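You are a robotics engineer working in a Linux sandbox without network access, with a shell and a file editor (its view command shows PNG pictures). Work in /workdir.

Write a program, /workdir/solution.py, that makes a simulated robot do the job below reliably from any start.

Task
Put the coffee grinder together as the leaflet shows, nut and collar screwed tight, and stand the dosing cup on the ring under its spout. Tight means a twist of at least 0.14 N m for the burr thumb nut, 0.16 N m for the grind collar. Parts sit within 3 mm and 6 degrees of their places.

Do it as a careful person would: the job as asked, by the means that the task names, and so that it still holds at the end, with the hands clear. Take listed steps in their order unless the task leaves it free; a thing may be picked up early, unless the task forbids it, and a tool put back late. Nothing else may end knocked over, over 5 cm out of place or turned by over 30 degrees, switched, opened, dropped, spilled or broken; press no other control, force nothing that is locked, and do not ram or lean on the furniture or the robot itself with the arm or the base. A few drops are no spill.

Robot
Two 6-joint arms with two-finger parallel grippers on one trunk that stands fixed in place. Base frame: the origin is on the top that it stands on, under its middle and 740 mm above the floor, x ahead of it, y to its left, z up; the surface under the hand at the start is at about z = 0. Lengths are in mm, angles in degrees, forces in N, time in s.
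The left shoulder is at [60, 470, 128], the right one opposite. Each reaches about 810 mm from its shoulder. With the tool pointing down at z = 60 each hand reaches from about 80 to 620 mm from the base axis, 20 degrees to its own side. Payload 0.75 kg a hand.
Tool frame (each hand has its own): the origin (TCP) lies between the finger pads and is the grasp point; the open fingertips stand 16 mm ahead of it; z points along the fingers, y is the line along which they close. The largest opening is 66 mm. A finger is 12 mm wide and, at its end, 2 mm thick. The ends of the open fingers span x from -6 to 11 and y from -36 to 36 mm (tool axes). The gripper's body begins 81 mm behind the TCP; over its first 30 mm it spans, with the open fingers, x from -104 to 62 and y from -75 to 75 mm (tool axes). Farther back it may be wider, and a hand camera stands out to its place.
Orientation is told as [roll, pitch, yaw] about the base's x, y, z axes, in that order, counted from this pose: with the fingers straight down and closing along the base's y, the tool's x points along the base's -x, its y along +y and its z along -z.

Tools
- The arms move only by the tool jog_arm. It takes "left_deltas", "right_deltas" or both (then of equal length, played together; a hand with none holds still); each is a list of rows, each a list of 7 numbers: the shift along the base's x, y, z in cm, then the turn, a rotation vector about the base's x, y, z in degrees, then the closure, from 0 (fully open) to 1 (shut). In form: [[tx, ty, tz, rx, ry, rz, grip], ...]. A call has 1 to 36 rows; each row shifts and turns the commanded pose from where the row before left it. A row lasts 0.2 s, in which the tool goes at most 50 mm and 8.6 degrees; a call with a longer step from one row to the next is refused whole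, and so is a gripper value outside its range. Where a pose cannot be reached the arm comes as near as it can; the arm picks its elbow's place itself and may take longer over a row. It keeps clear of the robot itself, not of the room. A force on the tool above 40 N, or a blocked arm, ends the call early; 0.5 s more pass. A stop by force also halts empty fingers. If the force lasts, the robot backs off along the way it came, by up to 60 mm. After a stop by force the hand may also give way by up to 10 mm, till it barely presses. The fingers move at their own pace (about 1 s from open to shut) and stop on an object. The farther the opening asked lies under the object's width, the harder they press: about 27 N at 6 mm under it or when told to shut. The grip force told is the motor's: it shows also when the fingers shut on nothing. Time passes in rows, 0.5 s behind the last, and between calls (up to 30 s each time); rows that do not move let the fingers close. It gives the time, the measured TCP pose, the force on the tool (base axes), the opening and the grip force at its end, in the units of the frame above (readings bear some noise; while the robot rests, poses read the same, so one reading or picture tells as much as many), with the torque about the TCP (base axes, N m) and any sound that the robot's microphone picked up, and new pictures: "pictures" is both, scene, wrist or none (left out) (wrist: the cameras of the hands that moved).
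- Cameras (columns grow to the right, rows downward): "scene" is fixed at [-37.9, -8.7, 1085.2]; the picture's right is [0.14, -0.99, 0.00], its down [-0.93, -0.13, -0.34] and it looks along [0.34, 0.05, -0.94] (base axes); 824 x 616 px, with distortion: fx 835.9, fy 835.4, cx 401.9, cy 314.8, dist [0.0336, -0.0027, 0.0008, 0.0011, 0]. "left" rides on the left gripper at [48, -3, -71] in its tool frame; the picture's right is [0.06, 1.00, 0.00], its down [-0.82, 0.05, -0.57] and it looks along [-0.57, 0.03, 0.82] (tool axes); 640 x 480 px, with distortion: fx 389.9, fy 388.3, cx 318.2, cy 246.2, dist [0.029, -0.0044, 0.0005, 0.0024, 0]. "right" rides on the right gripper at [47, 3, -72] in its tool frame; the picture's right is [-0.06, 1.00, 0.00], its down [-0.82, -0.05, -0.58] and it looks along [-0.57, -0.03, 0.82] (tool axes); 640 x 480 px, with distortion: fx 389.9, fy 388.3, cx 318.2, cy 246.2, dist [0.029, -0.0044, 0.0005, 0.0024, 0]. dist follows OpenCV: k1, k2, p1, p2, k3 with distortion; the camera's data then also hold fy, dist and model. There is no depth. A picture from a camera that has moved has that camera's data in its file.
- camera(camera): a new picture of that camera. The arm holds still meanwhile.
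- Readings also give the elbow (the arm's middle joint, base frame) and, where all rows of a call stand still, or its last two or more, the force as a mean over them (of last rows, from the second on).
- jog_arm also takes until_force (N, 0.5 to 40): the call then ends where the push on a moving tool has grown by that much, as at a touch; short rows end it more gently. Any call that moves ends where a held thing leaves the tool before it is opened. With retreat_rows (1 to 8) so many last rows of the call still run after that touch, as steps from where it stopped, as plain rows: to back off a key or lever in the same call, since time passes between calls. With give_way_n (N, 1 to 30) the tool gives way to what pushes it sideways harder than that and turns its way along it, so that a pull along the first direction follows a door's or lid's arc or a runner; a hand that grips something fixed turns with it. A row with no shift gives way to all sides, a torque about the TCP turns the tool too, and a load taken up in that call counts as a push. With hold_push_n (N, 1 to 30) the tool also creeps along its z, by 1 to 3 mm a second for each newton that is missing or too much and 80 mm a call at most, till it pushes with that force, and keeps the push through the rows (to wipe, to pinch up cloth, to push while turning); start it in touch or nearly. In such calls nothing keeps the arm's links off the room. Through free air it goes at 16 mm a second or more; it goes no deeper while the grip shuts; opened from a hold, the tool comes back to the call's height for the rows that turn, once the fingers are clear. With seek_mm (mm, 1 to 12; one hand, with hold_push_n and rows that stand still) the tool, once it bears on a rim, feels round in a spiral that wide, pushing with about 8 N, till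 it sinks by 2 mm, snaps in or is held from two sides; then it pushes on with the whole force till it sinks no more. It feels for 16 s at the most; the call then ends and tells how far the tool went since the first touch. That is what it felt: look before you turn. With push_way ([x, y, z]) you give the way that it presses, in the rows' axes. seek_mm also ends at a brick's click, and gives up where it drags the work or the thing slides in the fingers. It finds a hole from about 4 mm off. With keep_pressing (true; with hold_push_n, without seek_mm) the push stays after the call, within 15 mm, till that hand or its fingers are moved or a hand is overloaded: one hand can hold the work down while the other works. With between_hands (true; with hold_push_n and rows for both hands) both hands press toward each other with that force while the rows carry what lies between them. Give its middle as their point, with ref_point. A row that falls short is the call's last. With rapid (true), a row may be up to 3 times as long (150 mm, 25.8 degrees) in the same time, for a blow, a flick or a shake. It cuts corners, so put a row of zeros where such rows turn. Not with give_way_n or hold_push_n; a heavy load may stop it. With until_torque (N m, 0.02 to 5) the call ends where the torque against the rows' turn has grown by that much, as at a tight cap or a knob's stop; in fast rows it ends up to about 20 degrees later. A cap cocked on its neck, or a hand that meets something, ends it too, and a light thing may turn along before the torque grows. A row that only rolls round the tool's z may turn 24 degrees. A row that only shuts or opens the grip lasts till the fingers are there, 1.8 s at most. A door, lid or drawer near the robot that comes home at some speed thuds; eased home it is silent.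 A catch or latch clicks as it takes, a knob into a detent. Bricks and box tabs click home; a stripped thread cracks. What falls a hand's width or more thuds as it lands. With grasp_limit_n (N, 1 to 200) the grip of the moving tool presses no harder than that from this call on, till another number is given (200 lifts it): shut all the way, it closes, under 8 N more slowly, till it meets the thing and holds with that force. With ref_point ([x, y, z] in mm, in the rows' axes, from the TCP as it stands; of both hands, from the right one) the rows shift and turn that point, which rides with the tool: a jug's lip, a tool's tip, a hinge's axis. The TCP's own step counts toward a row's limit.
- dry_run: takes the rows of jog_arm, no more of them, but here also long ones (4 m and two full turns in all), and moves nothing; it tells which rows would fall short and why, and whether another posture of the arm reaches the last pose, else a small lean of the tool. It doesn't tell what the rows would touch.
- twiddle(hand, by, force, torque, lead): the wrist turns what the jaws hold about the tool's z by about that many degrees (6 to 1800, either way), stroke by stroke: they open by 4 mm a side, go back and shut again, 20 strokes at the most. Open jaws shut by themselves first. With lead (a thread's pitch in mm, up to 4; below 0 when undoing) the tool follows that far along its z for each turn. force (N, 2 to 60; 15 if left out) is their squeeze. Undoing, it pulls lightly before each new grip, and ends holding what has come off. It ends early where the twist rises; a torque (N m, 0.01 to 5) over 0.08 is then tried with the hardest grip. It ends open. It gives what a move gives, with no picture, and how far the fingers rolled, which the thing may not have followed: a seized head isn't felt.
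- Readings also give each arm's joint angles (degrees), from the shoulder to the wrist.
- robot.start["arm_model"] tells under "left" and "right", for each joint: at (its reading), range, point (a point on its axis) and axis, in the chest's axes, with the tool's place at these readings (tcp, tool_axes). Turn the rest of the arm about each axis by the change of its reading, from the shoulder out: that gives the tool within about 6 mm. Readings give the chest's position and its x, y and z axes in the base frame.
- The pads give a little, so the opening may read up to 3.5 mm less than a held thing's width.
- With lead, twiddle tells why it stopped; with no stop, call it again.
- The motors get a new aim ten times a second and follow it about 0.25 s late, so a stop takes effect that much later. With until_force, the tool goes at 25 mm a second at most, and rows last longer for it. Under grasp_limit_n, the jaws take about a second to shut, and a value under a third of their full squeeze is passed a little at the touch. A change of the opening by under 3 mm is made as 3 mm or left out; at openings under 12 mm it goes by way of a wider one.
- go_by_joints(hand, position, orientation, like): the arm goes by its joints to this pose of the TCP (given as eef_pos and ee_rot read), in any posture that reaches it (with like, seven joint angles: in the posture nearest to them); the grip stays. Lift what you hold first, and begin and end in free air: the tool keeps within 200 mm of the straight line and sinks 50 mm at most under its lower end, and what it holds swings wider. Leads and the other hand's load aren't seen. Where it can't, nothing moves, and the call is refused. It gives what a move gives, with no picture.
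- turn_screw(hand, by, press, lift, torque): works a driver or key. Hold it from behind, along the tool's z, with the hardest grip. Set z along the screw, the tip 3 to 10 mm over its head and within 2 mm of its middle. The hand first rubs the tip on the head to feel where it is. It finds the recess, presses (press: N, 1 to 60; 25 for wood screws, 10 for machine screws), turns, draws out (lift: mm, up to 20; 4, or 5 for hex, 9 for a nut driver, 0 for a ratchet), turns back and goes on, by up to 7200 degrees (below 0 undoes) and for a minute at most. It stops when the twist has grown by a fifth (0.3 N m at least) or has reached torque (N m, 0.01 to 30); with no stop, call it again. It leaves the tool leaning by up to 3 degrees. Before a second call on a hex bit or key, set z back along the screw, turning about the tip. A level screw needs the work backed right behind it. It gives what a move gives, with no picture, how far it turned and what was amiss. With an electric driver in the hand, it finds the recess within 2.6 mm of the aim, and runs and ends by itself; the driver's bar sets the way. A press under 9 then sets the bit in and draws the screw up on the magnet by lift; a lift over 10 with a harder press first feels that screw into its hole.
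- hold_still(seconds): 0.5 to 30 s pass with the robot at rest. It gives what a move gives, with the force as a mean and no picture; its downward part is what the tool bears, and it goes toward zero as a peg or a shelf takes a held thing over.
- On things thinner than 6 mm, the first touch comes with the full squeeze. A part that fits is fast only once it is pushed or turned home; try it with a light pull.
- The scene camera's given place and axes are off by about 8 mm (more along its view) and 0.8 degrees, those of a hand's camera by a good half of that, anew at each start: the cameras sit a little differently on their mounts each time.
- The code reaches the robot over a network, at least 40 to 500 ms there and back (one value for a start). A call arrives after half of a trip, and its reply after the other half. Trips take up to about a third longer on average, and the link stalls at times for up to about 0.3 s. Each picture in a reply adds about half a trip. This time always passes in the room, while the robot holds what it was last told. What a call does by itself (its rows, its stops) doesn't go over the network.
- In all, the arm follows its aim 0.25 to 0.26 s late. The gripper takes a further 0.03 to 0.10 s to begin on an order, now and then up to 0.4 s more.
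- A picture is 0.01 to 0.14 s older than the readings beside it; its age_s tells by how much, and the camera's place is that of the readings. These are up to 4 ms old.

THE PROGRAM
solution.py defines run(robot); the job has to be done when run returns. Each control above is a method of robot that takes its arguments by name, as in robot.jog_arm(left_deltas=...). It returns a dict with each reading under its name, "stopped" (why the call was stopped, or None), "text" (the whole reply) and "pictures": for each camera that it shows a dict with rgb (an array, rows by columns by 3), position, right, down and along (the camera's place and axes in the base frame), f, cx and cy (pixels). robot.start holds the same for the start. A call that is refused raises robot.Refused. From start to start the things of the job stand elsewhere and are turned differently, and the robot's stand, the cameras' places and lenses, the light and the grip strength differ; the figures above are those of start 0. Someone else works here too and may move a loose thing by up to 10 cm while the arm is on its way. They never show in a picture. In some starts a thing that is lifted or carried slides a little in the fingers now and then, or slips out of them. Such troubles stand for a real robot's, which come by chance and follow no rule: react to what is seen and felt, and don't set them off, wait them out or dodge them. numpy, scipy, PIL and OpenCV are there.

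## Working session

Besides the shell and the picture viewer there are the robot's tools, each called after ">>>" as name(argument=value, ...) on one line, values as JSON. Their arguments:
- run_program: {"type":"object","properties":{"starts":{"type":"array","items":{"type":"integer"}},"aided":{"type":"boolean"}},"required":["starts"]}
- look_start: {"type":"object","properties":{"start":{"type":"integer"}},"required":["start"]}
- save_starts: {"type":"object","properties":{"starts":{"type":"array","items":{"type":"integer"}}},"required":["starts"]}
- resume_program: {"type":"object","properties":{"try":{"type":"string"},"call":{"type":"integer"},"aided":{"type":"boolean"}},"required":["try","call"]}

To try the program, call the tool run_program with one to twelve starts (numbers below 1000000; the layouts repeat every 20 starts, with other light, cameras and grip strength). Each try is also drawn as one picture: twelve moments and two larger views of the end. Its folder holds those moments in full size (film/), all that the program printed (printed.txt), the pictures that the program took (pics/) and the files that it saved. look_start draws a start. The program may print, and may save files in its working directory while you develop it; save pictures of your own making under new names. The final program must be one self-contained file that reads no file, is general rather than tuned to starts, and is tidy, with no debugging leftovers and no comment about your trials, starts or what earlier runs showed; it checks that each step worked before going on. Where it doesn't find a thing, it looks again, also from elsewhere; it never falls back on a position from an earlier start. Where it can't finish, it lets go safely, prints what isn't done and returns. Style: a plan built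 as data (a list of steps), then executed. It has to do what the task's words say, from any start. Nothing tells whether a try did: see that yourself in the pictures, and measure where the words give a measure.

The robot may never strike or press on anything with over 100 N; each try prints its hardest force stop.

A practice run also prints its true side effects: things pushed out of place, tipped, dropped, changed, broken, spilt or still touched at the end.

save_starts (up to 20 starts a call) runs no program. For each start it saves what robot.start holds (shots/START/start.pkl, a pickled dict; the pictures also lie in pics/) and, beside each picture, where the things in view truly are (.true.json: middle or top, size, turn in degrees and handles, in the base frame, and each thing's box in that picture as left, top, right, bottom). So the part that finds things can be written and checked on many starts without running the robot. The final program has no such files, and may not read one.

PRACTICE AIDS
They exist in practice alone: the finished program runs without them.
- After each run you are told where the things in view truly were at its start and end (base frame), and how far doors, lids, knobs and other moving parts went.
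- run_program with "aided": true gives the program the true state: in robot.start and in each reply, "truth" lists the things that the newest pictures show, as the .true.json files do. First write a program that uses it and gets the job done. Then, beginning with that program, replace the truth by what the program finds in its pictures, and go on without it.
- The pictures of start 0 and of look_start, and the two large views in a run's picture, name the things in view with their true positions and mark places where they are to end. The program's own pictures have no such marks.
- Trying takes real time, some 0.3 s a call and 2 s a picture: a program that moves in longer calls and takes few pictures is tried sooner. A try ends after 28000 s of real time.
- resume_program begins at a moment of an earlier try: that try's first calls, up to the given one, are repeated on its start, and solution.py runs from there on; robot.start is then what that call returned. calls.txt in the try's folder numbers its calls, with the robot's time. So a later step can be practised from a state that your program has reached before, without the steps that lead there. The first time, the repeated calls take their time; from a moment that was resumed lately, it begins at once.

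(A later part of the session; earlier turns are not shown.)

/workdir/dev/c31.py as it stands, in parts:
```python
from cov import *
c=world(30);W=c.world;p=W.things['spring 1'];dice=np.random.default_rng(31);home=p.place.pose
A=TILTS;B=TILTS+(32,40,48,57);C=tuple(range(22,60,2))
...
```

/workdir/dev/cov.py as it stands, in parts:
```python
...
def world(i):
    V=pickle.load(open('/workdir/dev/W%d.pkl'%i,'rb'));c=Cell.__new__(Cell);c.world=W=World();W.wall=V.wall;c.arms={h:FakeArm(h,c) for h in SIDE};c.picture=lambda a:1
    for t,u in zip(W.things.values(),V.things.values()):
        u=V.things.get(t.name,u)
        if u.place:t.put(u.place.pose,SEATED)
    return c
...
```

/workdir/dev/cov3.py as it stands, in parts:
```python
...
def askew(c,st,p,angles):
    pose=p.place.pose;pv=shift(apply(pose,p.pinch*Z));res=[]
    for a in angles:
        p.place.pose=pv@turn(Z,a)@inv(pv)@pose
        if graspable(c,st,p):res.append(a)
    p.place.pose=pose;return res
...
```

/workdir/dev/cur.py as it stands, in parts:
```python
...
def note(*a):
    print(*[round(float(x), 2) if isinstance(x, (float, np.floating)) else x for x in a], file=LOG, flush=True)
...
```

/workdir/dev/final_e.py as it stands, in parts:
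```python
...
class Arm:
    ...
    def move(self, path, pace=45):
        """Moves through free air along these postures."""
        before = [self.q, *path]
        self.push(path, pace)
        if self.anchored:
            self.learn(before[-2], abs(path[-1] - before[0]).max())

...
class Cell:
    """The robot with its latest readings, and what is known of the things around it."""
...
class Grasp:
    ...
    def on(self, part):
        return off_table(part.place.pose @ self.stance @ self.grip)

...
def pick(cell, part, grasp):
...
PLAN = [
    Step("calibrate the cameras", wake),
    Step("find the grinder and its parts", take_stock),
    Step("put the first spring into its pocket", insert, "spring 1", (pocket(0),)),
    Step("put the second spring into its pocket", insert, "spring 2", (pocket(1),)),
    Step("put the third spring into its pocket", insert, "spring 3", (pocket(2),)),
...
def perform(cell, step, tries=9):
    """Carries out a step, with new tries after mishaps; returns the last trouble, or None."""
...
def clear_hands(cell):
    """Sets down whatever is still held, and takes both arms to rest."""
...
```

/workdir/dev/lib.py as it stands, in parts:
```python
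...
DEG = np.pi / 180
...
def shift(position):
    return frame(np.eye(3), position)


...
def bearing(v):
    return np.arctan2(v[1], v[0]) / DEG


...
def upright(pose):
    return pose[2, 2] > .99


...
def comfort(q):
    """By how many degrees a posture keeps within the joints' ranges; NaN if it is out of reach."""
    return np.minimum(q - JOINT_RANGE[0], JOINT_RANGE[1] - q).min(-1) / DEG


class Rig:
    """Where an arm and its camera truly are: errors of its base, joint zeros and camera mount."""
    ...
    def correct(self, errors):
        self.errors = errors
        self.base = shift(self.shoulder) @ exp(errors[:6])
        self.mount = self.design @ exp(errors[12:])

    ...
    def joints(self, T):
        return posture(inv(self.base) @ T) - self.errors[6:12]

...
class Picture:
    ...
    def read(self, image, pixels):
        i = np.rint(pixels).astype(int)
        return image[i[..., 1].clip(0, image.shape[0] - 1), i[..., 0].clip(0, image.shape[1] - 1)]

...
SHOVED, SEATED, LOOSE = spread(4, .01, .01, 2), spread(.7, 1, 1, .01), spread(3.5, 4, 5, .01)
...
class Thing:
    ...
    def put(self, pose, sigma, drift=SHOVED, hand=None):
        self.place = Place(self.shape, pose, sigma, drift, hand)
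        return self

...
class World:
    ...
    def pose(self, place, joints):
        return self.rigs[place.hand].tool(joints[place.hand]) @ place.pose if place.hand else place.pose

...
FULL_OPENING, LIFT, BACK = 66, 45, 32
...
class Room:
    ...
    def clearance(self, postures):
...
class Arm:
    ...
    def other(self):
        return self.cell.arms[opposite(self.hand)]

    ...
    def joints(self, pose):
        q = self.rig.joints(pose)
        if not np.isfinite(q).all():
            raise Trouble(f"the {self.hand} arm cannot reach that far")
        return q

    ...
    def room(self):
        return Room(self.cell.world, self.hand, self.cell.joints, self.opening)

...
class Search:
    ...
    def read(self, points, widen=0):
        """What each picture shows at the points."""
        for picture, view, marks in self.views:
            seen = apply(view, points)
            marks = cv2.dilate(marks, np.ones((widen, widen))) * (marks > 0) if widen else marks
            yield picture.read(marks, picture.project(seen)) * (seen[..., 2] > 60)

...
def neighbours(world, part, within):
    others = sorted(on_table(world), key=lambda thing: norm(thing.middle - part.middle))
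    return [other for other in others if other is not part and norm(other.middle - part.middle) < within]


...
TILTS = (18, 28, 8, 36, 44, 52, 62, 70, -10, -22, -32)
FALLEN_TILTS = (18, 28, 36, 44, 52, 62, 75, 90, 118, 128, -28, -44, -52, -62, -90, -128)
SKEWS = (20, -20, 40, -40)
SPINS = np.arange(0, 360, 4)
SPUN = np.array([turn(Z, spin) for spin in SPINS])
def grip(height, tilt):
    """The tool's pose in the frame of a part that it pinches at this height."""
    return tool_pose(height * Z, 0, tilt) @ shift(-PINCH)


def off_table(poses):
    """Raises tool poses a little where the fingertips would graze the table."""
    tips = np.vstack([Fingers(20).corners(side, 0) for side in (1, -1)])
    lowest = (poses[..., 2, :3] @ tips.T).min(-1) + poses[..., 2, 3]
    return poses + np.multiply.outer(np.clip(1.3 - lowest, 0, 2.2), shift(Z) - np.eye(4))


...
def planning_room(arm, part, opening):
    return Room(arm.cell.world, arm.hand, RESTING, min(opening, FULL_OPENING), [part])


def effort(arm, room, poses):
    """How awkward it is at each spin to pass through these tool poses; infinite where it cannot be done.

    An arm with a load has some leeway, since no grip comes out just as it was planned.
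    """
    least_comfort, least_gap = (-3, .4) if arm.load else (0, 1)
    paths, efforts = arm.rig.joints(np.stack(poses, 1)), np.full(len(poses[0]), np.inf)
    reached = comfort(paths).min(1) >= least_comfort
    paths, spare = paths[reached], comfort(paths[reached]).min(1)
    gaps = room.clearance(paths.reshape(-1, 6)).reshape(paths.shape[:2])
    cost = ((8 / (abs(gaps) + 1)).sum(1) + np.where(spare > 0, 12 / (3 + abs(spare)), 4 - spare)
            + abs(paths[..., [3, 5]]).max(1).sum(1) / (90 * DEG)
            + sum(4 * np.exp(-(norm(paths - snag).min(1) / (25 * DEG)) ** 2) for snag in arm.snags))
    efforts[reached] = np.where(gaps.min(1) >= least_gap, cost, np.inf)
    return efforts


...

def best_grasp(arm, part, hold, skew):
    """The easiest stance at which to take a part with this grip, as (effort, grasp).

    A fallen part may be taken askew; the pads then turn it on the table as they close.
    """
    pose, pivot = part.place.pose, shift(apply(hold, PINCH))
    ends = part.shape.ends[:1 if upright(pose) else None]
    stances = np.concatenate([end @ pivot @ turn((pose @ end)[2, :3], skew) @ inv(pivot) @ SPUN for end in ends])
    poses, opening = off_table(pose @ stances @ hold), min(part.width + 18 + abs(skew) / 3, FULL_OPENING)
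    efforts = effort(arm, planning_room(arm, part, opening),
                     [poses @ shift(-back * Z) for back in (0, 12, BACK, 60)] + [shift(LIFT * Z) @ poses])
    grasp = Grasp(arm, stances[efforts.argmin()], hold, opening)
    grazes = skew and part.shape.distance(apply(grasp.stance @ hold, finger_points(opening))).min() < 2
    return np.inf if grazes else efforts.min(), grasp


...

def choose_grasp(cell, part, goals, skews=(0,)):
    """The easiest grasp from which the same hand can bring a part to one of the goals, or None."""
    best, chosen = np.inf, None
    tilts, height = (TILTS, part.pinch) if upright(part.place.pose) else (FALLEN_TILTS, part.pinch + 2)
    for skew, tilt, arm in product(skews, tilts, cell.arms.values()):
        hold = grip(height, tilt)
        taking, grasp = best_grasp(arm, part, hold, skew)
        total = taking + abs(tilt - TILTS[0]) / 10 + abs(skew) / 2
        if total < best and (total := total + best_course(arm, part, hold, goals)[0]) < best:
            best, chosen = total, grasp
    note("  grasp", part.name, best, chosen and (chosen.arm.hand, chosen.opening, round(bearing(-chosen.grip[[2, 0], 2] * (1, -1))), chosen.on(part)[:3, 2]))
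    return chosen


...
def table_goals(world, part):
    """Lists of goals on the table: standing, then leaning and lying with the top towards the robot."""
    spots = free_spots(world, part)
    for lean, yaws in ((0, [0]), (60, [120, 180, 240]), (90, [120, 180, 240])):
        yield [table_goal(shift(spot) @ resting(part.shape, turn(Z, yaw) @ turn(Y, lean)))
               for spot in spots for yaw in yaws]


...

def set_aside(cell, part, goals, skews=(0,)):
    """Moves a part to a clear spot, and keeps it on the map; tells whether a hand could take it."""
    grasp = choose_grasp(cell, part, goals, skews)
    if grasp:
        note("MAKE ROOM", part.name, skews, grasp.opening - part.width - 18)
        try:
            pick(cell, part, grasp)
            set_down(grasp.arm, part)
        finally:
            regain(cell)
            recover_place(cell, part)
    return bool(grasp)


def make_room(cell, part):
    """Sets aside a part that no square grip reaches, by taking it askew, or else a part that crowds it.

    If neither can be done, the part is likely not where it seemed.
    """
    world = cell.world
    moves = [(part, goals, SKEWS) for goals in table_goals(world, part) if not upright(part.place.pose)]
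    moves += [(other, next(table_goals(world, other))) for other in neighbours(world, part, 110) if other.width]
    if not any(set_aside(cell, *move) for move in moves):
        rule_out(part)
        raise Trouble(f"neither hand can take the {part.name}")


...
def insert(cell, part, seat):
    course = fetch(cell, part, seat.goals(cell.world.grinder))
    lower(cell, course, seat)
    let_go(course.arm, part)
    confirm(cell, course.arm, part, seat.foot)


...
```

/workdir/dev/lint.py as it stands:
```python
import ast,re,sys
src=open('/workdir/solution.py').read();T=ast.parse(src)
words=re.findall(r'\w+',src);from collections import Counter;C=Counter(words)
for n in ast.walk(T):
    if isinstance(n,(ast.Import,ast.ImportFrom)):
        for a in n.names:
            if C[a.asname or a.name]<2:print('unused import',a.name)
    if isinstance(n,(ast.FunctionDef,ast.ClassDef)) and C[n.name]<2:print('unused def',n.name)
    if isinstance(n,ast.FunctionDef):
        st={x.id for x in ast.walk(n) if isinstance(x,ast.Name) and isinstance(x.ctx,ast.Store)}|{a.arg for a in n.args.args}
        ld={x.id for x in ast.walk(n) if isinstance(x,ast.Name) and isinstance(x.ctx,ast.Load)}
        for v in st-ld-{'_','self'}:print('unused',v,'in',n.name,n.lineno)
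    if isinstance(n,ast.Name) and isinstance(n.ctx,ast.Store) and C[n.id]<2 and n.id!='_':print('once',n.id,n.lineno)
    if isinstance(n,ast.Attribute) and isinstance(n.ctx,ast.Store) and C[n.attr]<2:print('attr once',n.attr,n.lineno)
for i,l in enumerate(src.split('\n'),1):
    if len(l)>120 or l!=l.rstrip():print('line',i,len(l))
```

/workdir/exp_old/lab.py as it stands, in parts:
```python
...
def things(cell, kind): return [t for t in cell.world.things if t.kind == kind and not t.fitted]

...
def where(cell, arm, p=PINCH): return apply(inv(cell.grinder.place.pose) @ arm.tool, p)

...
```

```bash
cd /workdir/dev; cat > c32.py <<'E'
from cov import *
np.set_printoptions(precision=1,suppress=True,linewidth=200)
c=world(30);W=c.world;p=W.things['spring 1'];dice=np.random.default_rng(31);home=p.place.pose
B=TILTS+(32,40,48,57)
L.LIFT=35
for k in range(100):
    for r in W.rigs.values():r.correct(dice.normal(size=18)*Rig.SIGMA*1.1)
    p.put(shift(np.r_[dice.normal(size=2)*2.5,0])@home,SEATED)
    if any(np.isfinite(best_grasp(a,p,grip(p.pinch,t),0)[0]) for t in B for a in c.arms.values()):continue
    print('case',k,p.middle,W.rigs['left'].errors[6:12]/DEG)
    a=c.arms['left'];room=planning_room(a,p,p.width+18);res=[]
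    for t in range(20,72,4):
        poses=off_table(p.place.pose@SPUN@grip(p.pinch,t));P=np.stack([poses@shift(-b*Z) for b in (0,12,BACK,60)]+[shift(LIFT*Z)@poses],1)
        q=a.rig.joints(P);cf=np.nan_to_num(comfort(q),nan=-99)
        for s in np.flatnonzero(cf[:,:3].min(1)>-6):
            g=room.clearance(np.nan_to_num(q[s]));res.append((min(cf[s].min()+1,g.min()),t,SPINS[s],cf[s],g,q[s,4]/DEG))
    for r in sorted(res,key=lambda r:-r[0])[:2]:print('  ',*r[1:])
E
time python3 c32.py
```

```text
case 10 [540.8  57.7  12.8] [-0.  -0.4 -0.6  3.1  4.2  2.6]
   40 260 [ 9.6 11.1 13.4 16.3 10.5] [ 3.3 -0.2  0.1  0.4 17.4] [-27.9  54.3  40.5 -41.   68.8  73.4]
   36 260 [ 8.5 10.  12.3 14.5  5.5] [-0.2  6.4  5.1  5.4 24. ] [-29.   56.   35.5 -36.3  71.9  69.4]
case 16 [541.8  54.5  12.8] [-0.2 -0.9 -0.3  0.4  0.4 -4.5]
   36 260 [ 6.7  8.1 10.4 13.1  4.5] [ 0.2  5.8  4.9  5.1 25.6] [-30.   58.   34.5 -34.9  76.4  76.3]
   40 260 [ 7.7  9.2 11.5 14.3  9.7] [ 2.6  3.  -0.7 -0.4 18.8] [-28.9  56.2  39.7 -39.6  73.2  80.3]
case 25 [544.6  57.   12.8] [-0.9 -0.4  0.9  6.4  5.2  1.7]
   36 264 [ 8.5 10.1 12.4 13.8  3.4] [ 0.5  3.5  5.6  8.2 22.4] [-29.8  56.2  33.4 -39.3  69.7  66.8]
   32 268 [ 9.4 10.8 12.5 13.9  2.8] [-1.4  3.3 11.4 18.6 20.8] [-31.3  55.7  32.8 -34.   69.5  60.3]
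case 28 [542.4  63.7  12.8] [-0.3 -0.4 -0.7 -1.9 -1.7  5.6]
   36 260 [ 9.2 10.6 12.8 15.2  7. ] [ 3.5  0.8  3.6  3.9 19.4] [-30.   55.3  37.  -31.4  78.3  67.2]
   32 260 [ 7.8  9.1  9.8 10.   0.7] [ 0.4  7.2  8.6  8.9 26. ] [-31.1  57.7  30.7 -26.9  82.3  63.4]
case 58 [539.5  56.8  12.8] [-1.  -1.1  1.3  3.7 -3.1  2.6]
   40 260 [ 7.1  8.6 10.9 13.7  4.7] [ 1.7  0.8  1.2  1.5 18.8] [-27.1  57.1  34.7 -42.   78.2  72.8]
   36 260 [ 5.6  6.7  8.   9.  -1.2] [-1.7  5.   6.3  6.6 25.4] [-28.2  59.2  28.8 -37.3  81.7  68.8]
case 63 [539.4  59.4  12.8] [-0.4 -0.1  1.  -1.3  0.6  1.3]
   36 260 [ 9.1 10.6 12.9 13.9  5.5] [-1.   5.8  6.3  6.6 23.9] [-29.5  55.1  35.5 -33.5  75.   71.9]
   36 256 [ 4.3  5.1  6.   6.3 -2.7] [ 3.7 10.7  2.5  2.4 24.9] [-29.2  59.3  27.3 -33.7  80.7  73.1]
case 71 [542.6  55.7  12.8] [-0.8  1.4 -0.9  1.3 -8.  -2.9]
   40 264 [12.2 13.9 16.4 19.6  9.4] [-0.6 -1.2  0.6  5.4 18.8] [-28.6  51.8  39.4 -39.2  79.3  74.9]
   40 260 [ 7.7  9.1 10.9 12.4  1.4] [ 3.9  1.9 -1.4 -1.1 17.5] [-28.3  55.9  31.4 -39.4  85.1  76. ]
case 91 [545.8  63.2  12.8] [ 0.1 -1.4  1.8  2.4 -0.3  2.1]
   32 268 [ 6.   7.4  9.1 10.7 -1. ] [-0.1  4.3  7.  17.3 23.6] [-30.3  57.9  29.  -31.6  76.6  61.4]
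   36 268 [ 9.1 10.8 13.4 16.5  6.1] [-0.3  4.2  2.6 13.5 19.7] [-29.2  55.1  36.1 -36.3  71.9  65.7]
case 96 [542.5  53.5  12.8] [ 0.4 -0.6 -1.7  2.5  5.5  0.9]
   36 260 [ 5.3  6.9  9.3 12.2  2.2] [ 0.9  6.1  4.7  4.8 25.9] [-32.5  59.5  32.2 -36.   72.   70.3]
   40 264 [ 9.5 11.1 13.7 16.9 12. ] [-1.   0.   2.7  5.5 19.8] [-31.8  54.   44.5 -40.5  63.3  72.9]
real	0m15.646s
user	0m15.552s
sys	0m0.080s
```

```bash
cd /workdir; cat dev/ed.py; python3 - <<'E'
import sys;sys.path.insert(0,'dev')
def sub(f,a,b):
    s=open(f).read();assert s.count(a)==1,(a,s.count(a));open(f,'w').write(s.replace(a,b))
P='src/60_planning.py'
sub(P,'''SKEWS = (20, -20, 40, -40)
''','''ALL_TILTS, SKEWS = range(-32, 73, 4), (20, -20, 40, -40)
''')
sub(P,'''def effort(arm, room, poses):
''','''def effort(arm, room, poses, tight=False):
''')
sub(P,'''    least_comfort, least_gap = (-3, .4) if arm.load else (0, 1)
''','''    least_comfort, least_gap = (-3, -.5) if tight else (-3, .4) if arm.load else (0, 1)
''')
sub(P,'''def best_grasp(arm, part, hold, skew):
''','''def best_grasp(arm, part, hold, skew, tight):
''')
sub(P,'''[shift(LIFT * Z) @ poses])
''','''[shift(LIFT * Z) @ poses], tight)
''')
sub(P,'''def choose_grasp(cell, part, goals, skews=(0,)):
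    """The easiest grasp from which the same hand can bring a part to one of the goals, or None."""
    best, chosen = np.inf, None
    tilts, height = (TILTS, part.pinch) if upright(part.place.pose) else (FALLEN_TILTS, part.pinch + 2)
    for skew, tilt, arm in product(skews, tilts, cell.arms.values()):
        hold = grip(height, tilt)
        taking, grasp = best_grasp(arm, part, hold, skew)
''','''def choose_grasp(cell, part, goals, makeshift=False):
    """The easiest grasp from which the same hand can bring a part to one of the goals, or None.

    A makeshift grasp takes a standing part with no room to spare, and a fallen one askew.
    """
    best, chosen = np.inf, None
    if upright(part.place.pose):
        height, tilts, skews, tight = part.pinch, ALL_TILTS if makeshift else TILTS, (0,), makeshift
    else:
        height, tilts, skews, tight = part.pinch + 2, FALLEN_TILTS, SKEWS if makeshift else (0,), False
    for skew, tilt, arm in product(skews, tilts, cell.arms.values()):
        hold = grip(height, tilt)
        taking, grasp = best_grasp(arm, part, hold, skew, tight)
''')
S='src/70_skills.py'
sub(S,'''def set_aside(cell, part, goals, skews=(0,)):''','''def set_aside(cell, part, goals, makeshift):''')
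sub(S,'''    grasp = choose_grasp(cell, part, goals, skews)
''','''    grasp = choose_grasp(cell, part, goals, makeshift)
''')
sub(S,'''part.name, skews, grasp''','''part.name, makeshift, grasp''')
sub(S,'''    """Sets aside a part that no square grip reaches, by taking it askew, or else a part that crowds it.

    If neither can be done, the part is likely not where it seemed.
    """
    world = cell.world
    moves = [(part, goals, SKEWS) for goals in table_goals(world, part) if not upright(part.place.pose)]
    moves += [(other, next(table_goals(world, other))) for other in neighbours(world, part, 110) if other.width]
    if not any(set_aside(cell, *move) for move in moves):
''','''    """Sets aside a part that only a makeshift grasp reaches, or a part that crowds it.

    If neither can be done, the part is likely not where it seemed.
    """
    world = cell.world
    itself = [(part, goals, True) for goals in table_goals(world, part)]
    others = [(other, next(table_goals(world, other)), False) for other in neighbours(world, part, 110) if other.width]
    moves = others + itself if upright(part.place.pose) else itself + others
    if not any(set_aside(cell, *move) for move in moves):
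''')
E
grep -n "best_grasp\|choose_grasp\|set_aside" src/*.py exp/*.py | grep -v "^src/60"; python3 build.py; cp dev/lib.py dev/lib_cov.py; cd dev; cat > c33.py <<'E'
from cov import *
import time
c=world(30);W=c.world;p=W.things['spring 1'];dice=np.random.default_rng(31);home=p.place.pose
n=m=0
for k in range(150):
    for r in W.rigs.values():r.correct(dice.normal(size=18)*Rig.SIGMA*1.1)
    p.put(shift(np.r_[dice.normal(size=2)*2.5,0])@home,SEATED)
    if any(np.isfinite(best_grasp(a,p,grip(p.pinch,t),0,False)[0]) for t in (28,36,44) for a in [c.arms['left']]):continue
    t=time.time();n+=1
    g=choose_grasp(c,p,next(table_goals(W,p)),True);m+=g is None
    print(k,g and (g.arm.hand,round(bearing(-g.grip[[2, 0], 2] * (1, -1)))),round(time.time()-t,1),end='; ')
print(n,m)
E
time python3 c33.py
```

```text
def sub(f,a,b):
    f='/workdir/src/'+f+('' if f.endswith('.py') else '.py') if '/' not in f else f
    s=open(f).read();assert s.count(a)==1,(f,s.count(a),a);open(f,'w').write(s.replace(a,b))
def cut(f,start,end,b):
    "replaces from start up to (not including) end; end None = to the file's end"
    f='/workdir/src/'+f+('' if f.endswith('.py') else '.py') if '/' not in f else f
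    s=open(f).read();assert s.count(start)==1,(f,s.count(start),start);i=s.index(start);j=len(s) if end is None else s.index(end,i+1);open(f,'w').write(s[:i]+b+s[j:])
src/70_skills.py:258:def set_aside(cell, part, goals, makeshift):
src/70_skills.py:260:    grasp = choose_grasp(cell, part, goals, makeshift)
src/70_skills.py:281:    if not any(set_aside(cell, *move) for move in moves):
src/70_skills.py:291:            grasps = (choose_grasp(cell, part, some) for some in (goals, *table_goals(cell.world, part)))
exp/crowd.py:8:        if choose_grasp(cell,other,[g]):break
exp/skew.py:16:_choose=choose_grasp;FORCED={'spring 1','spring 2','spring 3','cone burr'};_aside=set_aside
exp/skew.py:17:def choose_grasp(cell,part,goals,skews=(0,)):
exp/skew.py:21:def set_aside(cell,part,goals,skews=(0,)):
10 ('left', 36) 1.0; 16 ('left', 36) 1.0; 25 ('left', 36) 0.9; 26 ('left', 32) 1.6; 28 ('left', 32) 1.3; 40 ('left', 32) 1.6; 46 ('left', 32) 1.7; 47 ('left', 36) 1.0; 49 ('left', 32) 1.4; 51 ('left', 32) 1.4; 53 ('left', 36) 1.0; 57 ('left', 32) 1.4; 58 ('left', 40) 0.8; 61 ('left', 32) 1.7; 63 ('left', 36) 1.0; 71 None 0.5; 82 ('left', 36) 1.0; 88 ('left', 32) 1.2; 91 ('left', 36) 1.2; 96 ('left', 36) 1.0; 98 ('left', 32) 1.6; 99 ('left', 36) 0.8; 100 ('left', 36) 1.1; 102 ('left', 36) 1.1; 109 ('left', 32) 1.7; 111 ('left', 36) 0.8; 116 ('left', 32) 1.5; 124 ('left', 36) 1.4; 127 ('left', 32) 0.9; 137 ('left', 36) 0.8; 140 ('left', 32) 1.8; 142 ('left', 32) 1.7; 143 ('left', 32) 1.4; 146 ('left', 32) 1.2; 34 1
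real	0m49.099s
user	0m48.759s
sys	0m0.336s
```

```bash
cd /workdir; cat exp/skew.py; cat dv.sh mk.sh ev2.sh; cat build.py
```

```text
# test harness: each part is let go once, tipped over, just after its first lift
DROPPED=set();_pick=pick
def pick(cell,part,grasp):
    _pick(cell,part,grasp);arm=grasp.arm
    if part.name in DROPPED or part.name not in FORCED:return
    DROPPED.add(part.name);dice=np.random.default_rng(int(abs(arm.q[0])*1e4));room=arm.room();low=apply(arm.tool@part.place.pose,part.shape.centre)
    for ang in [*dice.permutation([-65,65]),*dice.permutation([-50,50]),*dice.permutation([-35,35]),0]:
        pose=shift(-15*Z)@shift(low)@turn(arm.tool[:3,1],ang)@shift(-low)@arm.tool
        try:path=arm.line(pose)
        except Trouble:continue
        if comfort(np.array(path)).min()>0 and room.clearance(path).min()>6:break
    arm.move(path,20);arm.set_opening(part.width+8);arm.play([arm.aim]*6);arm.withdraw();arm.set_opening(part.width-6)
    cell.call('camera',camera='scene');T=[(t['centre'],t['tilt']) for t in cell.reply.get('truth') or [] if KIND.get(t['name'])==KD(part) and norm(np.array(t['centre'][:2])-low[:2])<150]
    note('DROP',part.name,ang,low,T);keep(cell,'d'+part.name.replace(' ',''))
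    raise Trouble('dropped')
_choose=choose_grasp;FORCED={'spring 1','spring 2','spring 3','cone burr'};_aside=set_aside
def choose_grasp(cell,part,goals,skews=(0,)):
    "no square grasp for a toppled part until it has been set aside once"
    if part.name in FORCED and skews==(0,) and not upright(part.place.pose):return None
    return _choose(cell,part,goals,skews)
def set_aside(cell,part,goals,skews=(0,)):
    done=_aside(cell,part,goals,skews)
    if done:FORCED.discard(part.name)
    return done
def go(rec):
    cell=Cell(rec);T=cell.world.things
    for step in PLAN[:6]:
        trouble=perform(cell,step)
        if trouble:print("Not done",step.task,trouble);clear_hands(cell)
    clear_hands(cell)
#!/bin/sh
# dv.sh N [exp]: dev build as dev/curN.py, solution.py = stub
cd /workdir; ./mk.sh ${2:-all} && cp dev/cur.py dev/cur$1.py && printf 'import sys\nsys.path.insert(0, "/workdir/dev")\nfrom cur%s import run\n' $1 > solution.py
#!/bin/sh
# mk.sh eN : dev build; solution.py becomes a stub that imports dev/cur.py (so state can be pickled)
cd /workdir; python3 build.py exp/rec.py exp/run.py exp/lab.py exp/$1.py && mv solution.py dev/cur.py && (cd /tmp; python3 -B -c "import sys;sys.path.insert(0,'/workdir/dev');import cur")
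printf 'import sys\nsys.path.insert(0, "/workdir/dev")\nfrom cur import run\n' > solution.py
#!/bin/sh
# ev2.sh RUN: the mishaps in a dev run's logs
for r in /workdir/runs/$1_*; do echo "${r##*_}: $(grep -h "TROUBLE\|LOOK OVER\|REFUSED\|BLOCKED\|SET DOWN\|MAKE ROOM\|seek ->" $r/log.txt | cut -c1-75 | sed 's/^ *//;s/ \[.*//;s/TROUBLE/T:/' | tr '\n' ';')"; done
"build.py [final | exp.py ...]: concatenates src/*.py to dev/lib.py and to solution.py"
import sys,glob,re
src=''.join(open(f).read() for f in sorted(glob.glob('/workdir/src/*.py')))
open('/workdir/dev/lib.py','w').write(src)
if sys.argv[1:]==['final']:
    open('/workdir/solution.py','w').write(re.sub(r'(?m)^ *note\(.*\n','',src))
elif len(sys.argv)>1:
    open('/workdir/solution.py','w').write(src+''.join('\n\n'+open(f).read() for f in sys.argv[1:]))
```

```bash
cd /workdir; cat > exp/tight.py <<'E'
# test harness: no regular grasp for the springs until they were set aside; spring 1 is taken with the least gap
_choose=choose_grasp;FORCED={'spring 1','spring 2','spring 3','cone burr'};_aside=set_aside;_effort=effort
def effort(arm,room,poses,tight=False):
    e=_effort(arm,room,poses,tight)
    if tight and np.isfinite(e).any():
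        ok=np.flatnonzero(np.isfinite(e));q=arm.rig.joints(np.stack(poses,1))[ok]
        g=room.clearance(q.reshape(-1,6)).reshape(q.shape[:2]).min(1)
        e[ok]=np.where(g<1,g+1,e[ok]+50)
    return e
def choose_grasp(cell,part,goals,makeshift=False):
    if part.name in FORCED and not makeshift:return None
    g=_choose(cell,part,goals,makeshift)
    if g and makeshift:
        P=g.on(part);q=g.arm.rig.joints(np.array([P@shift(-b*Z) for b in (0,12,BACK,60)]+[shift(LIFT*Z)@P]))
        note('MAKE ROOM gaps',planning_room(g.arm,part,g.opening).clearance(q).round(1).tolist(),comfort(q).min().round())
    return g
def set_aside(cell,part,goals,makeshift):
    done=_aside(cell,part,goals,makeshift)
    if done:FORCED.discard(part.name)
    return done
def go(rec):
    cell=Cell(rec);T=cell.world.things
    for step in PLAN[:6]:
        trouble=perform(cell,step)
        if trouble:print("Not done",step.task,trouble);clear_hands(cell)
    clear_hands(cell)
E
./dv.sh 62 tight; cat solution.py
```

```text
import sys
sys.path.insert(0, "/workdir/dev")
from cur62 import run
```

>>> run_program(starts=[330,350,370,390], aided=true)

```text
start 330: the program ran to its end; ended at 749 s after 426 calls; force stops 0; side effects: none; picture: runs/055_start330/film.png
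truly, at the start (base frame, mm): coffee grinder middle [362.0, 50.0, 85.0], turned -90.0 degrees; burr spring middle [541.0, 65.0, 13.0], turned 61.0 degrees; burr spring middle [389.0, -56.0, 13.0], turned -175.0 degrees; burr spring middle [348.0, 169.0, 13.0], turned 47.0 degrees; cone burr middle [178.0, 98.0, 17.0], turned -175.0 degrees; ring burr middle [400.0, 471.0, 15.0], turned -56.0 degrees; bean hopper middle [192.0, -174.0, 34.0], turned -176.0 degrees; hopper lid middle [338.0, -152.0, 14.0], turned -56.0 degrees; dosing cup middle [366.0, -334.0, 29.0], turned -29.0 degrees; burr thumb nut middle [474.0, 247.0, 8.0], turned 154.0 degrees; grind collar middle [508.0, -82.0, 26.0], turned -9.0 degrees; spring block middle [420.0, 275.0, 8.0], turned -90.0 degrees
truly, at the end (base frame, mm): coffee grinder middle [362.0, 50.0, 85.0], turned -90.0 degrees; burr spring middle [378.0, 29.0, 146.0], turned 104.0 degrees; burr spring middle [414.0, 50.0, 146.0], turned 133.0 degrees; burr spring middle [378.0, 70.0, 146.0], turned 127.0 degrees; cone burr middle [390.0, 50.0, 144.0], turned 134.0 degrees; ring burr middle [400.0, 471.0, 15.0], turned -56.0 degrees; bean hopper middle [192.0, -174.0, 34.0], turned -176.0 degrees; hopper lid middle [170.0, -30.0, 14.0], turned -21.0 degrees; dosing cup middle [366.0, -334.0, 29.0], turned -29.0 degrees; burr thumb nut middle [474.0, 247.0, 8.0], turned 154.0 degrees; grind collar middle [508.0, -82.0, 26.0], turned -9.0 degrees; spring block middle [420.0, 275.0, 8.0], turned -90.0 degrees

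start 350: the program ran to its end; ended at 762 s after 367 calls; force stops 0; side effects: none; picture: runs/055_start350/film.png
truly, at the start (base frame, mm): coffee grinder middle [362.0, 50.0, 85.0], turned -90.0 degrees; burr spring middle [541.0, 65.0, 13.0], turned 61.0 degrees; burr spring middle [389.0, -56.0, 13.0], turned -175.0 degrees; burr spring middle [348.0, 169.0, 13.0], turned 47.0 degrees; cone burr middle [178.0, 98.0, 17.0], turned -175.0 degrees; ring burr middle [400.0, 471.0, 15.0], turned -56.0 degrees; bean hopper middle [193.0, -174.0, 34.0], turned -176.0 degrees; hopper lid middle [338.0, -152.0, 14.0], turned -56.0 degrees; dosing cup middle [366.0, -334.0, 29.0], turned -29.0 degrees; grind collar middle [508.0, -81.0, 26.0], turned -9.0 degrees; spring block middle [420.0, 275.0, 8.0], turned -90.0 degrees
truly, at the end (base frame, mm): coffee grinder middle [362.0, 50.0, 85.0], turned -90.0 degrees; burr spring middle [378.0, 71.0, 146.0], turned 119.0 degrees; burr spring middle [378.0, 29.0, 146.0], turned 109.0 degrees; burr spring middle [414.0, 50.0, 146.0], turned 2.0 degrees; cone burr middle [390.0, 50.0, 144.0], turned 143.0 degrees; ring burr middle [400.0, 471.0, 15.0], turned -56.0 degrees; bean hopper middle [193.0, -174.0, 34.0], turned -176.0 degrees; hopper lid middle [162.0, -22.0, 14.0], turned -26.0 degrees; dosing cup middle [366.0, -334.0, 29.0], turned -29.0 degrees; grind collar middle [508.0, -81.0, 26.0], turned -9.0 degrees; spring block middle [420.0, 275.0, 8.0], turned -90.0 degrees

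start 370: the program ran to its end; ended at 2326 s after 1263 calls; force stops 0; side effects: none; picture: runs/055_start370/film.png
truly, at the start (base frame, mm): coffee grinder middle [362.0, 50.0, 85.0], turned -90.0 degrees; burr spring middle [541.0, 65.0, 13.0], turned 61.0 degrees; burr spring middle [389.0, -56.0, 13.0], turned -175.0 degrees; burr spring middle [348.0, 169.0, 13.0], turned 47.0 degrees; cone burr middle [178.0, 98.0, 17.0], turned -175.0 degrees; ring burr middle [400.0, 471.0, 15.0], turned -56.0 degrees; bean hopper middle [193.0, -174.0, 34.0], turned -176.0 degrees; hopper lid middle [338.0, -152.0, 14.0], turned -56.0 degrees; dosing cup middle [366.0, -334.0, 29.0], turned -29.0 degrees; burr thumb nut middle [473.0, 248.0, 8.0], turned 154.0 degrees; grind collar middle [508.0, -81.0, 26.0], turned -9.0 degrees; spring block middle [420.0, 275.0, 8.0], turned -90.0 degrees
truly, at the end (base frame, mm): coffee grinder middle [362.0, 50.0, 85.0], turned -90.0 degrees; burr spring middle [378.0, 29.0, 146.0], turned 97.0 degrees; burr spring middle [414.0, 50.0, 146.0], turned 101.0 degrees; burr spring middle [378.0, 71.0, 146.0], turned 21.0 degrees; cone burr middle [140.0, 29.0, 17.0], turned -174.0 degrees; ring burr middle [400.0, 471.0, 15.0], turned -56.0 degrees; bean hopper middle [193.0, -174.0, 34.0], turned -176.0 degrees; hopper lid middle [194.0, -56.0, 14.0], turned -12.0 degrees; dosing cup middle [366.0, -334.0, 29.0], turned -29.0 degrees; grind collar middle [508.0, -81.0, 26.0], turned -9.0 degrees; spring block middle [420.0, 275.0, 8.0], turned -90.0 degrees
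Not done slide the cone burr onto the shaft neither hand can bring the cone burr to its place

start 390: the program ran to its end; ended at 604 s after 335 calls; force stops 0; side effects: none; picture: runs/055_start390/film.png
truly, at the start (base frame, mm): coffee grinder middle [362.0, 50.0, 85.0], turned -90.0 degrees; burr spring middle [541.0, 65.0, 13.0], turned 61.0 degrees; burr spring middle [389.0, -56.0, 13.0], turned -175.0 degrees; burr spring middle [348.0, 169.0, 13.0], turned 47.0 degrees; cone burr middle [178.0, 98.0, 17.0], turned -175.0 degrees; ring burr middle [400.0, 471.0, 15.0], turned -56.0 degrees; bean hopper middle [193.0, -174.0, 34.0], turned -176.0 degrees; hopper lid middle [338.0, -152.0, 14.0], turned -56.0 degrees; dosing cup middle [366.0, -334.0, 29.0], turned -29.0 degrees; burr thumb nut middle [473.0, 248.0, 8.0], turned 154.0 degrees; grind collar middle [508.0, -81.0, 26.0], turned -9.0 degrees; grinder leaflet middle [659.0, 372.0, 133.0], turned -89.0 degrees
truly, at the end (base frame, mm): coffee grinder middle [362.0, 50.0, 85.0], turned -90.0 degrees; burr spring middle [378.0, 30.0, 146.0], turned -153.0 degrees; burr spring middle [378.0, 71.0, 146.0], turned -109.0 degrees; burr spring middle [414.0, 51.0, 146.0], turned -10.0 degrees; cone burr middle [390.0, 50.0, 144.0], turned 133.0 degrees; ring burr middle [400.0, 471.0, 15.0], turned -56.0 degrees; bean hopper middle [193.0, -174.0, 34.0], turned -176.0 degrees; hopper lid middle [338.0, -152.0, 14.0], turned -56.0 degrees; dosing cup middle [366.0, -334.0, 29.0], turned -29.0 degrees; grind collar middle [508.0, -81.0, 26.0], turned -9.0 degrees; spring block middle [420.0, 275.0, 8.0], turned -90.0 degrees
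```

```bash
cd /workdir; cp dev/final_e.py solution.py; for r in runs/055_*; do echo "== $r"; grep -h "TROUBLE\|MAKE ROOM\|^==\|BLOCKED\|FORGET" $r/log.txt | cut -c1-110 | sed 's/^ *//' | tr '\n' ';' | cut -c1-2600; echo; done
```

```text
== runs/055_start330
== calibrate the cameras t 0.0;== find the grinder and its parts t 17.2;== put the first spring into its pocket t 130.5;MAKE ROOM lid False 0.0;FORGET lid [163.91 -28.8   61.94];TROUBLE the right arm stopped: stopped in row 6 (right hand): the held thing left the tool; the commanded pose;== put the first spring into its pocket t 223.9;MAKE ROOM gaps [0.0, 8.7, 20.9, 34.2, 17.9] 35.0;MAKE ROOM spring 1 True 0.0;== put the second spring into its pocket t 345.8;MAKE ROOM gaps [-0.3, 7.7, 25.2, 42.3, 27.2] 44.0;MAKE ROOM spring 2 True 0.0;== put the third spring into its pocket t 450.2;MAKE ROOM gaps [0.6, 6.3, 8.7, 8.9, 27.5] 3.0;MAKE ROOM spring 3 True 0.0;== slide the cone burr onto the shaft t 564.2;MAKE ROOM gaps [0.4, -0.1, 2.1, 20.8, 24.7] 30.0;MAKE ROOM cone burr True 0.0;TROUBLE the left arm stopped: stopped in row 6 (left hand): the held thing left the tool; the commanded pose i;== slide the cone burr onto the shaft t 640.6;FORGET cone burr [165.58 224.59  64.35];

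== runs/055_start350
== calibrate the cameras t 0.0;== find the grinder and its parts t 22.2;== put the first spring into its pocket t 155.2;MAKE ROOM gaps [-0.1, 7.6, 18.8, 31.5, 19.4] 31.0;MAKE ROOM spring 1 True 0.0;== put the second spring into its pocket t 294.9;MAKE ROOM gaps [-0.5, 4.6, 11.3, 12.1, 25.9] 8.0;MAKE ROOM spring 2 True 0.0;== put the third spring into its pocket t 413.6;MAKE ROOM lid False 0.0;MAKE ROOM gaps [0.5, 8.7, 25.7, 38.6, 21.6] 28.0;MAKE ROOM spring 3 True 0.0;== slide the cone burr onto the shaft t 605.0;MAKE ROOM gaps [-0.2, -0.0, 1.3, 20.0, 24.7] 31.0;MAKE ROOM cone burr True 0.0;

== runs/055_start370
== calibrate the cameras t 0.0;== find the grinder and its parts t 20.6;== put the first spring into its pocket t 145.9;MAKE ROOM lid False 0.0;MAKE ROOM gaps [-0.3, 7.5, 23.2, 35.6, 21.2] 28.0;MAKE ROOM spring 1 True 0.0;== put the second spring into its pocket t 338.7;MAKE ROOM gaps [-0.4, 7.5, 18.9, 31.7, 19.6] 31.0;MAKE ROOM spring 2 True 0.0;== put the third spring into its pocket t 470.2;MAKE ROOM gaps [0.9, 6.6, 7.6, 7.7, 26.4] 3.0;MAKE ROOM spring 3 True 0.0;BLOCKED [-1.03  1.01 -4.59];== slide the cone burr onto the shaft t 599.7;MAKE ROOM gaps [1.0, -0.1, 2.9, 21.8, 24.7] 30.0;MAKE ROOM cone burr True 0.0;FORGET cone burr [181.11  93.35  17.09];TROUBLE the cone burr is not where it was ;== slide the cone burr onto the shaft t 698.3;MAKE ROOM lid False 0.0;MAKE ROOM lid False 0.0;MAKE ROOM lid False 0.0;MAKE ROOM lid False 0.0;TROUBLE neither hand can bring the cone burr to its place ;== slide the cone burr onto the shaft t 905.6;MAKE ROOM lid False 0.0;MAKE ROOM lid False 0.0;MAKE ROOM lid False 0.0;MAKE ROOM lid False 0.0;TROUBLE neither hand can bring the cone burr to its place ;== slide the cone burr onto the shaft t 1109.6;MAKE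 ROOM lid False 0.0;MAKE ROOM lid False 0.0;MAKE ROOM lid False 0.0;MAKE ROOM lid False 0.0;TROUBLE neither hand can bring the cone burr to its place ;== slide the cone burr onto the shaft t 1310.2;MAKE ROOM lid False 0.0;MAKE ROOM lid False 0.0;MAKE ROOM lid False 0.0;MAKE ROOM lid False 0.0;TROUBLE neither hand can bring the cone burr to its place ;== slide the cone burr onto the shaft t 1521.6;MAKE ROOM lid False 0.0;MAKE ROOM lid False 0.0;MAKE ROOM lid False 0.0;MAKE ROOM lid False 0.0;TROUBLE neither hand can bring the cone burr to its place ;== slide the cone burr onto the shaft t 1712.8;MAKE ROOM lid False 0.0;MAKE ROOM lid False 0.0;MAKE ROOM lid False 0.0;MAKE ROOM lid False 0.0;TROUBLE neither hand can bring the cone burr to its place ;== slide the cone burr onto the shaft t 1914.0;MAKE ROOM lid False 0.0;MAKE ROOM lid False 0.0;MAKE ROOM lid False 0.0;MAKE ROOM lid False 0.0;TROUBLE neither hand can bring the cone burr to its place ;== slide the cone burr onto the shaft t 2118.6;MAKE ROOM lid False 0.0;MAKE ROOM lid False 0.0;MAKE ROOM lid False 0.0;MAKE ROOM lid False 0.0;TROUBLE neither hand can bring the cone burr to its place ;

== runs/055_start390
== calibrate the cameras t 0.0;== find the grinder and its parts t 17.7;== put the first spring into its pocket t 132.3;MAKE ROOM gaps [-0.4, 8.8, 23.5, 36.4, 22.8] 24.0;MAKE ROOM spring 1 True 0.0;== put the second spring into its pocket t 251.9;MAKE ROOM gaps [0.8, 9.8, 22.5, 36.0, 18.1] 29.0;MAKE ROOM spring 2 True 0.0;== put the third spring into its pocket t 371.1;MAKE ROOM gaps [0.5, 6.3, 9.0, 9.1, 27.5] 4.0;MAKE ROOM spring 3 True 0.0;== slide the cone burr onto the shaft t 473.0;MAKE ROOM gaps [3.5, 0.1, 2.4, 4.9, 21.3] 19.0;MAKE ROOM cone burr True 0.0;
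```

```bash
cd /workdir; python3 - <<'E'
import sys;sys.path.insert(0,'dev')
from ed import sub
sub('40_world','''    reviews: int = 0
''','''    reviews: int = 0
    times_moved: int = 0
''')
sub('70_skills','''        try:
            pick(cell, part, grasp)
''','''        part.times_moved += 1
        try:
            pick(cell, part, grasp)
''')
sub('70_skills','''    if not any(set_aside(cell, *move) for move in moves):
''','''    if not any(set_aside(cell, *move) for move in sorted(moves, key=lambda move: move[0].times_moved)):
''')
E
python3 build.py final; python3 dev/lint.py; awk 'length>120' solution.py; grep -c 'note(' solution.py; (cd /tmp; python3 -B -c "import sys;sys.path.insert(0,'/workdir');import solution;print('ok')"); diff dev/final_e.py solution.py
```

```text
unused eye in edges 250
unused eye in edges 375
0
ok
712a713
>     times_moved: int = 0
1475a1477
> ALL_TILTS, SKEWS = range(-32, 73, 4), (20, -20, 40, -40)
1502c1504
<     """An arm and its grip, which counts from a stance: the part's frame, spun or taken from its other end."""
---
>     """An arm and its grip, which counts from a stance: the part's frame, spun, skewed or taken from its other end."""
1505a1508
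>     opening: float
1549c1552
< def effort(arm, room, poses):
---
> def effort(arm, room, poses, tight=False):
1554c1557
<     least_comfort, least_gap = (-3, .4) if arm.load else (0, 1)
---
>     least_comfort, least_gap = (-3, -.5) if tight else (-3, .4) if arm.load else (0, 1)
1572,1578c1575,1588
< def best_grasp(arm, part, hold):
<     """The easiest stance at which to take a part with this grip, as (effort, grasp)."""
<     stances = np.concatenate([end @ SPUN for end in part.shape.ends[:1 if upright(part.place.pose) else None]])
<     poses = off_table(part.place.pose @ stances @ hold)
<     efforts = effort(arm, planning_room(arm, part, part.width + 18),
<                      [poses @ shift(-back * Z) for back in (0, 12, BACK, 60)] + [shift(LIFT * Z) @ poses])
<     return efforts.min(), Grasp(arm, stances[efforts.argmin()], hold)
---
> def best_grasp(arm, part, hold, skew, tight):
>     """The easiest stance at which to take a part with this grip, as (effort, grasp).
> 
>     A fallen part may be taken askew; the pads then turn it on the table as they close.
>     """
>     pose, pivot = part.place.pose, shift(apply(hold, PINCH))
>     ends = part.shape.ends[:1 if upright(pose) else None]
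>     stances = np.concatenate([end @ pivot @ turn((pose @ end)[2, :3], skew) @ inv(pivot) @ SPUN for end in ends])
>     poses, opening = off_table(pose @ stances @ hold), min(part.width + 18 + abs(skew) / 3, FULL_OPENING)
>     efforts = effort(arm, planning_room(arm, part, opening),
>                      [poses @ shift(-back * Z) for back in (0, 12, BACK, 60)] + [shift(LIFT * Z) @ poses], tight)
>     grasp = Grasp(arm, stances[efforts.argmin()], hold, opening)
>     grazes = skew and part.shape.distance(apply(grasp.stance @ hold, finger_points(opening))).min() < 2
>     return np.inf if grazes else efforts.min(), grasp
1593,1594c1603,1607
< def choose_grasp(cell, part, goals):
<     """The easiest grasp from which the same hand can bring a part to one of the goals, or None."""
---
> def choose_grasp(cell, part, goals, makeshift=False):
>     """The easiest grasp from which the same hand can bring a part to one of the goals, or None.
> 
>     A makeshift grasp takes a standing part with no room to spare, and a fallen one askew.
>     """
1596,1597c1609,1613
<     tilts, height = (TILTS, part.pinch) if upright(part.place.pose) else (FALLEN_TILTS, part.pinch + 2)
<     for tilt, arm in product(tilts, cell.arms.values()):
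---
>     if upright(part.place.pose):
>         height, tilts, skews, tight = part.pinch, ALL_TILTS if makeshift else TILTS, (0,), makeshift
>     else:
>         height, tilts, skews, tight = part.pinch + 2, FALLEN_TILTS, SKEWS if makeshift else (0,), False
>     for skew, tilt, arm in product(skews, tilts, cell.arms.values()):
1599,1600c1615,1616
<         taking, grasp = best_grasp(arm, part, hold)
<         total = taking + abs(tilt - TILTS[0]) / 10
---
>         taking, grasp = best_grasp(arm, part, hold, skew, tight)
>         total = taking + abs(tilt - TILTS[0]) / 10 + abs(skew) / 2
1863c1879
<         arm.set_opening(part.width + 18)
---
>         arm.set_opening(grasp.opening)
1874c1890
<         arm.set_opening(part.width + 18)
---
>         arm.set_opening(grasp.opening)
1894a1911,1919
> def regain(cell):
>     """After a mishap: notes what has left a hand."""
>     for arm in cell.arms.values():
>         part = arm.load
>         if part and not arm.grips(part):
>             forget(part, apply(arm.tool, PINCH))
>             arm.set_opening(FULL_OPENING)
> 
> 
1926a1952,1965
> def set_aside(cell, part, goals, makeshift):
>     """Moves a part to a clear spot, and keeps it on the map; tells whether a hand could take it."""
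>     grasp = choose_grasp(cell, part, goals, makeshift)
>     if grasp:
>         part.times_moved += 1
>         try:
>             pick(cell, part, grasp)
>             set_down(grasp.arm, part)
>         finally:
>             regain(cell)
>             recover_place(cell, part)
>     return bool(grasp)
> 
> 
1928,1936c1967,1977
<     """Sets aside a part that crowds this one. If there is none, this one is likely not where it seemed."""
<     for other in neighbours(cell.world, part, 110):
<         grasp = other.width and choose_grasp(cell, other, next(table_goals(cell.world, other)))
<         if grasp:
<             pick(cell, other, grasp)
<             set_down(grasp.arm, other)
<             return
<     rule_out(part)
<     raise Trouble(f"neither hand can take the {part.name}")
---
>     """Sets aside a part that only a makeshift grasp reaches, or a part that crowds it.
> 
>     If neither can be done, the part is likely not where it seemed.
>     """
>     world = cell.world
>     itself = [(part, goals, True) for goals in table_goals(world, part)]
>     others = [(other, next(table_goals(world, other)), False) for other in neighbours(world, part, 110) if other.width]
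>     moves = others + itself if upright(part.place.pose) else itself + others
>     if not any(set_aside(cell, *move) for move in sorted(moves, key=lambda move: move[0].times_moved)):
>         rule_out(part)
>         raise Trouble(f"neither hand can take the {part.name}")
2292,2300d2332
< 
< 
< def regain(cell):
<     """After a mishap: notes what has left a hand."""
<     for arm in cell.arms.values():
<         part = arm.load
<         if part and not arm.grips(part):
<             forget(part, apply(arm.tool, PINCH))
<             arm.set_opening(FULL_OPENING)
```

```bash
cd /workdir; cp solution.py dev/final_f.py; cp -r src src_s13
```

```text
(no output)
```

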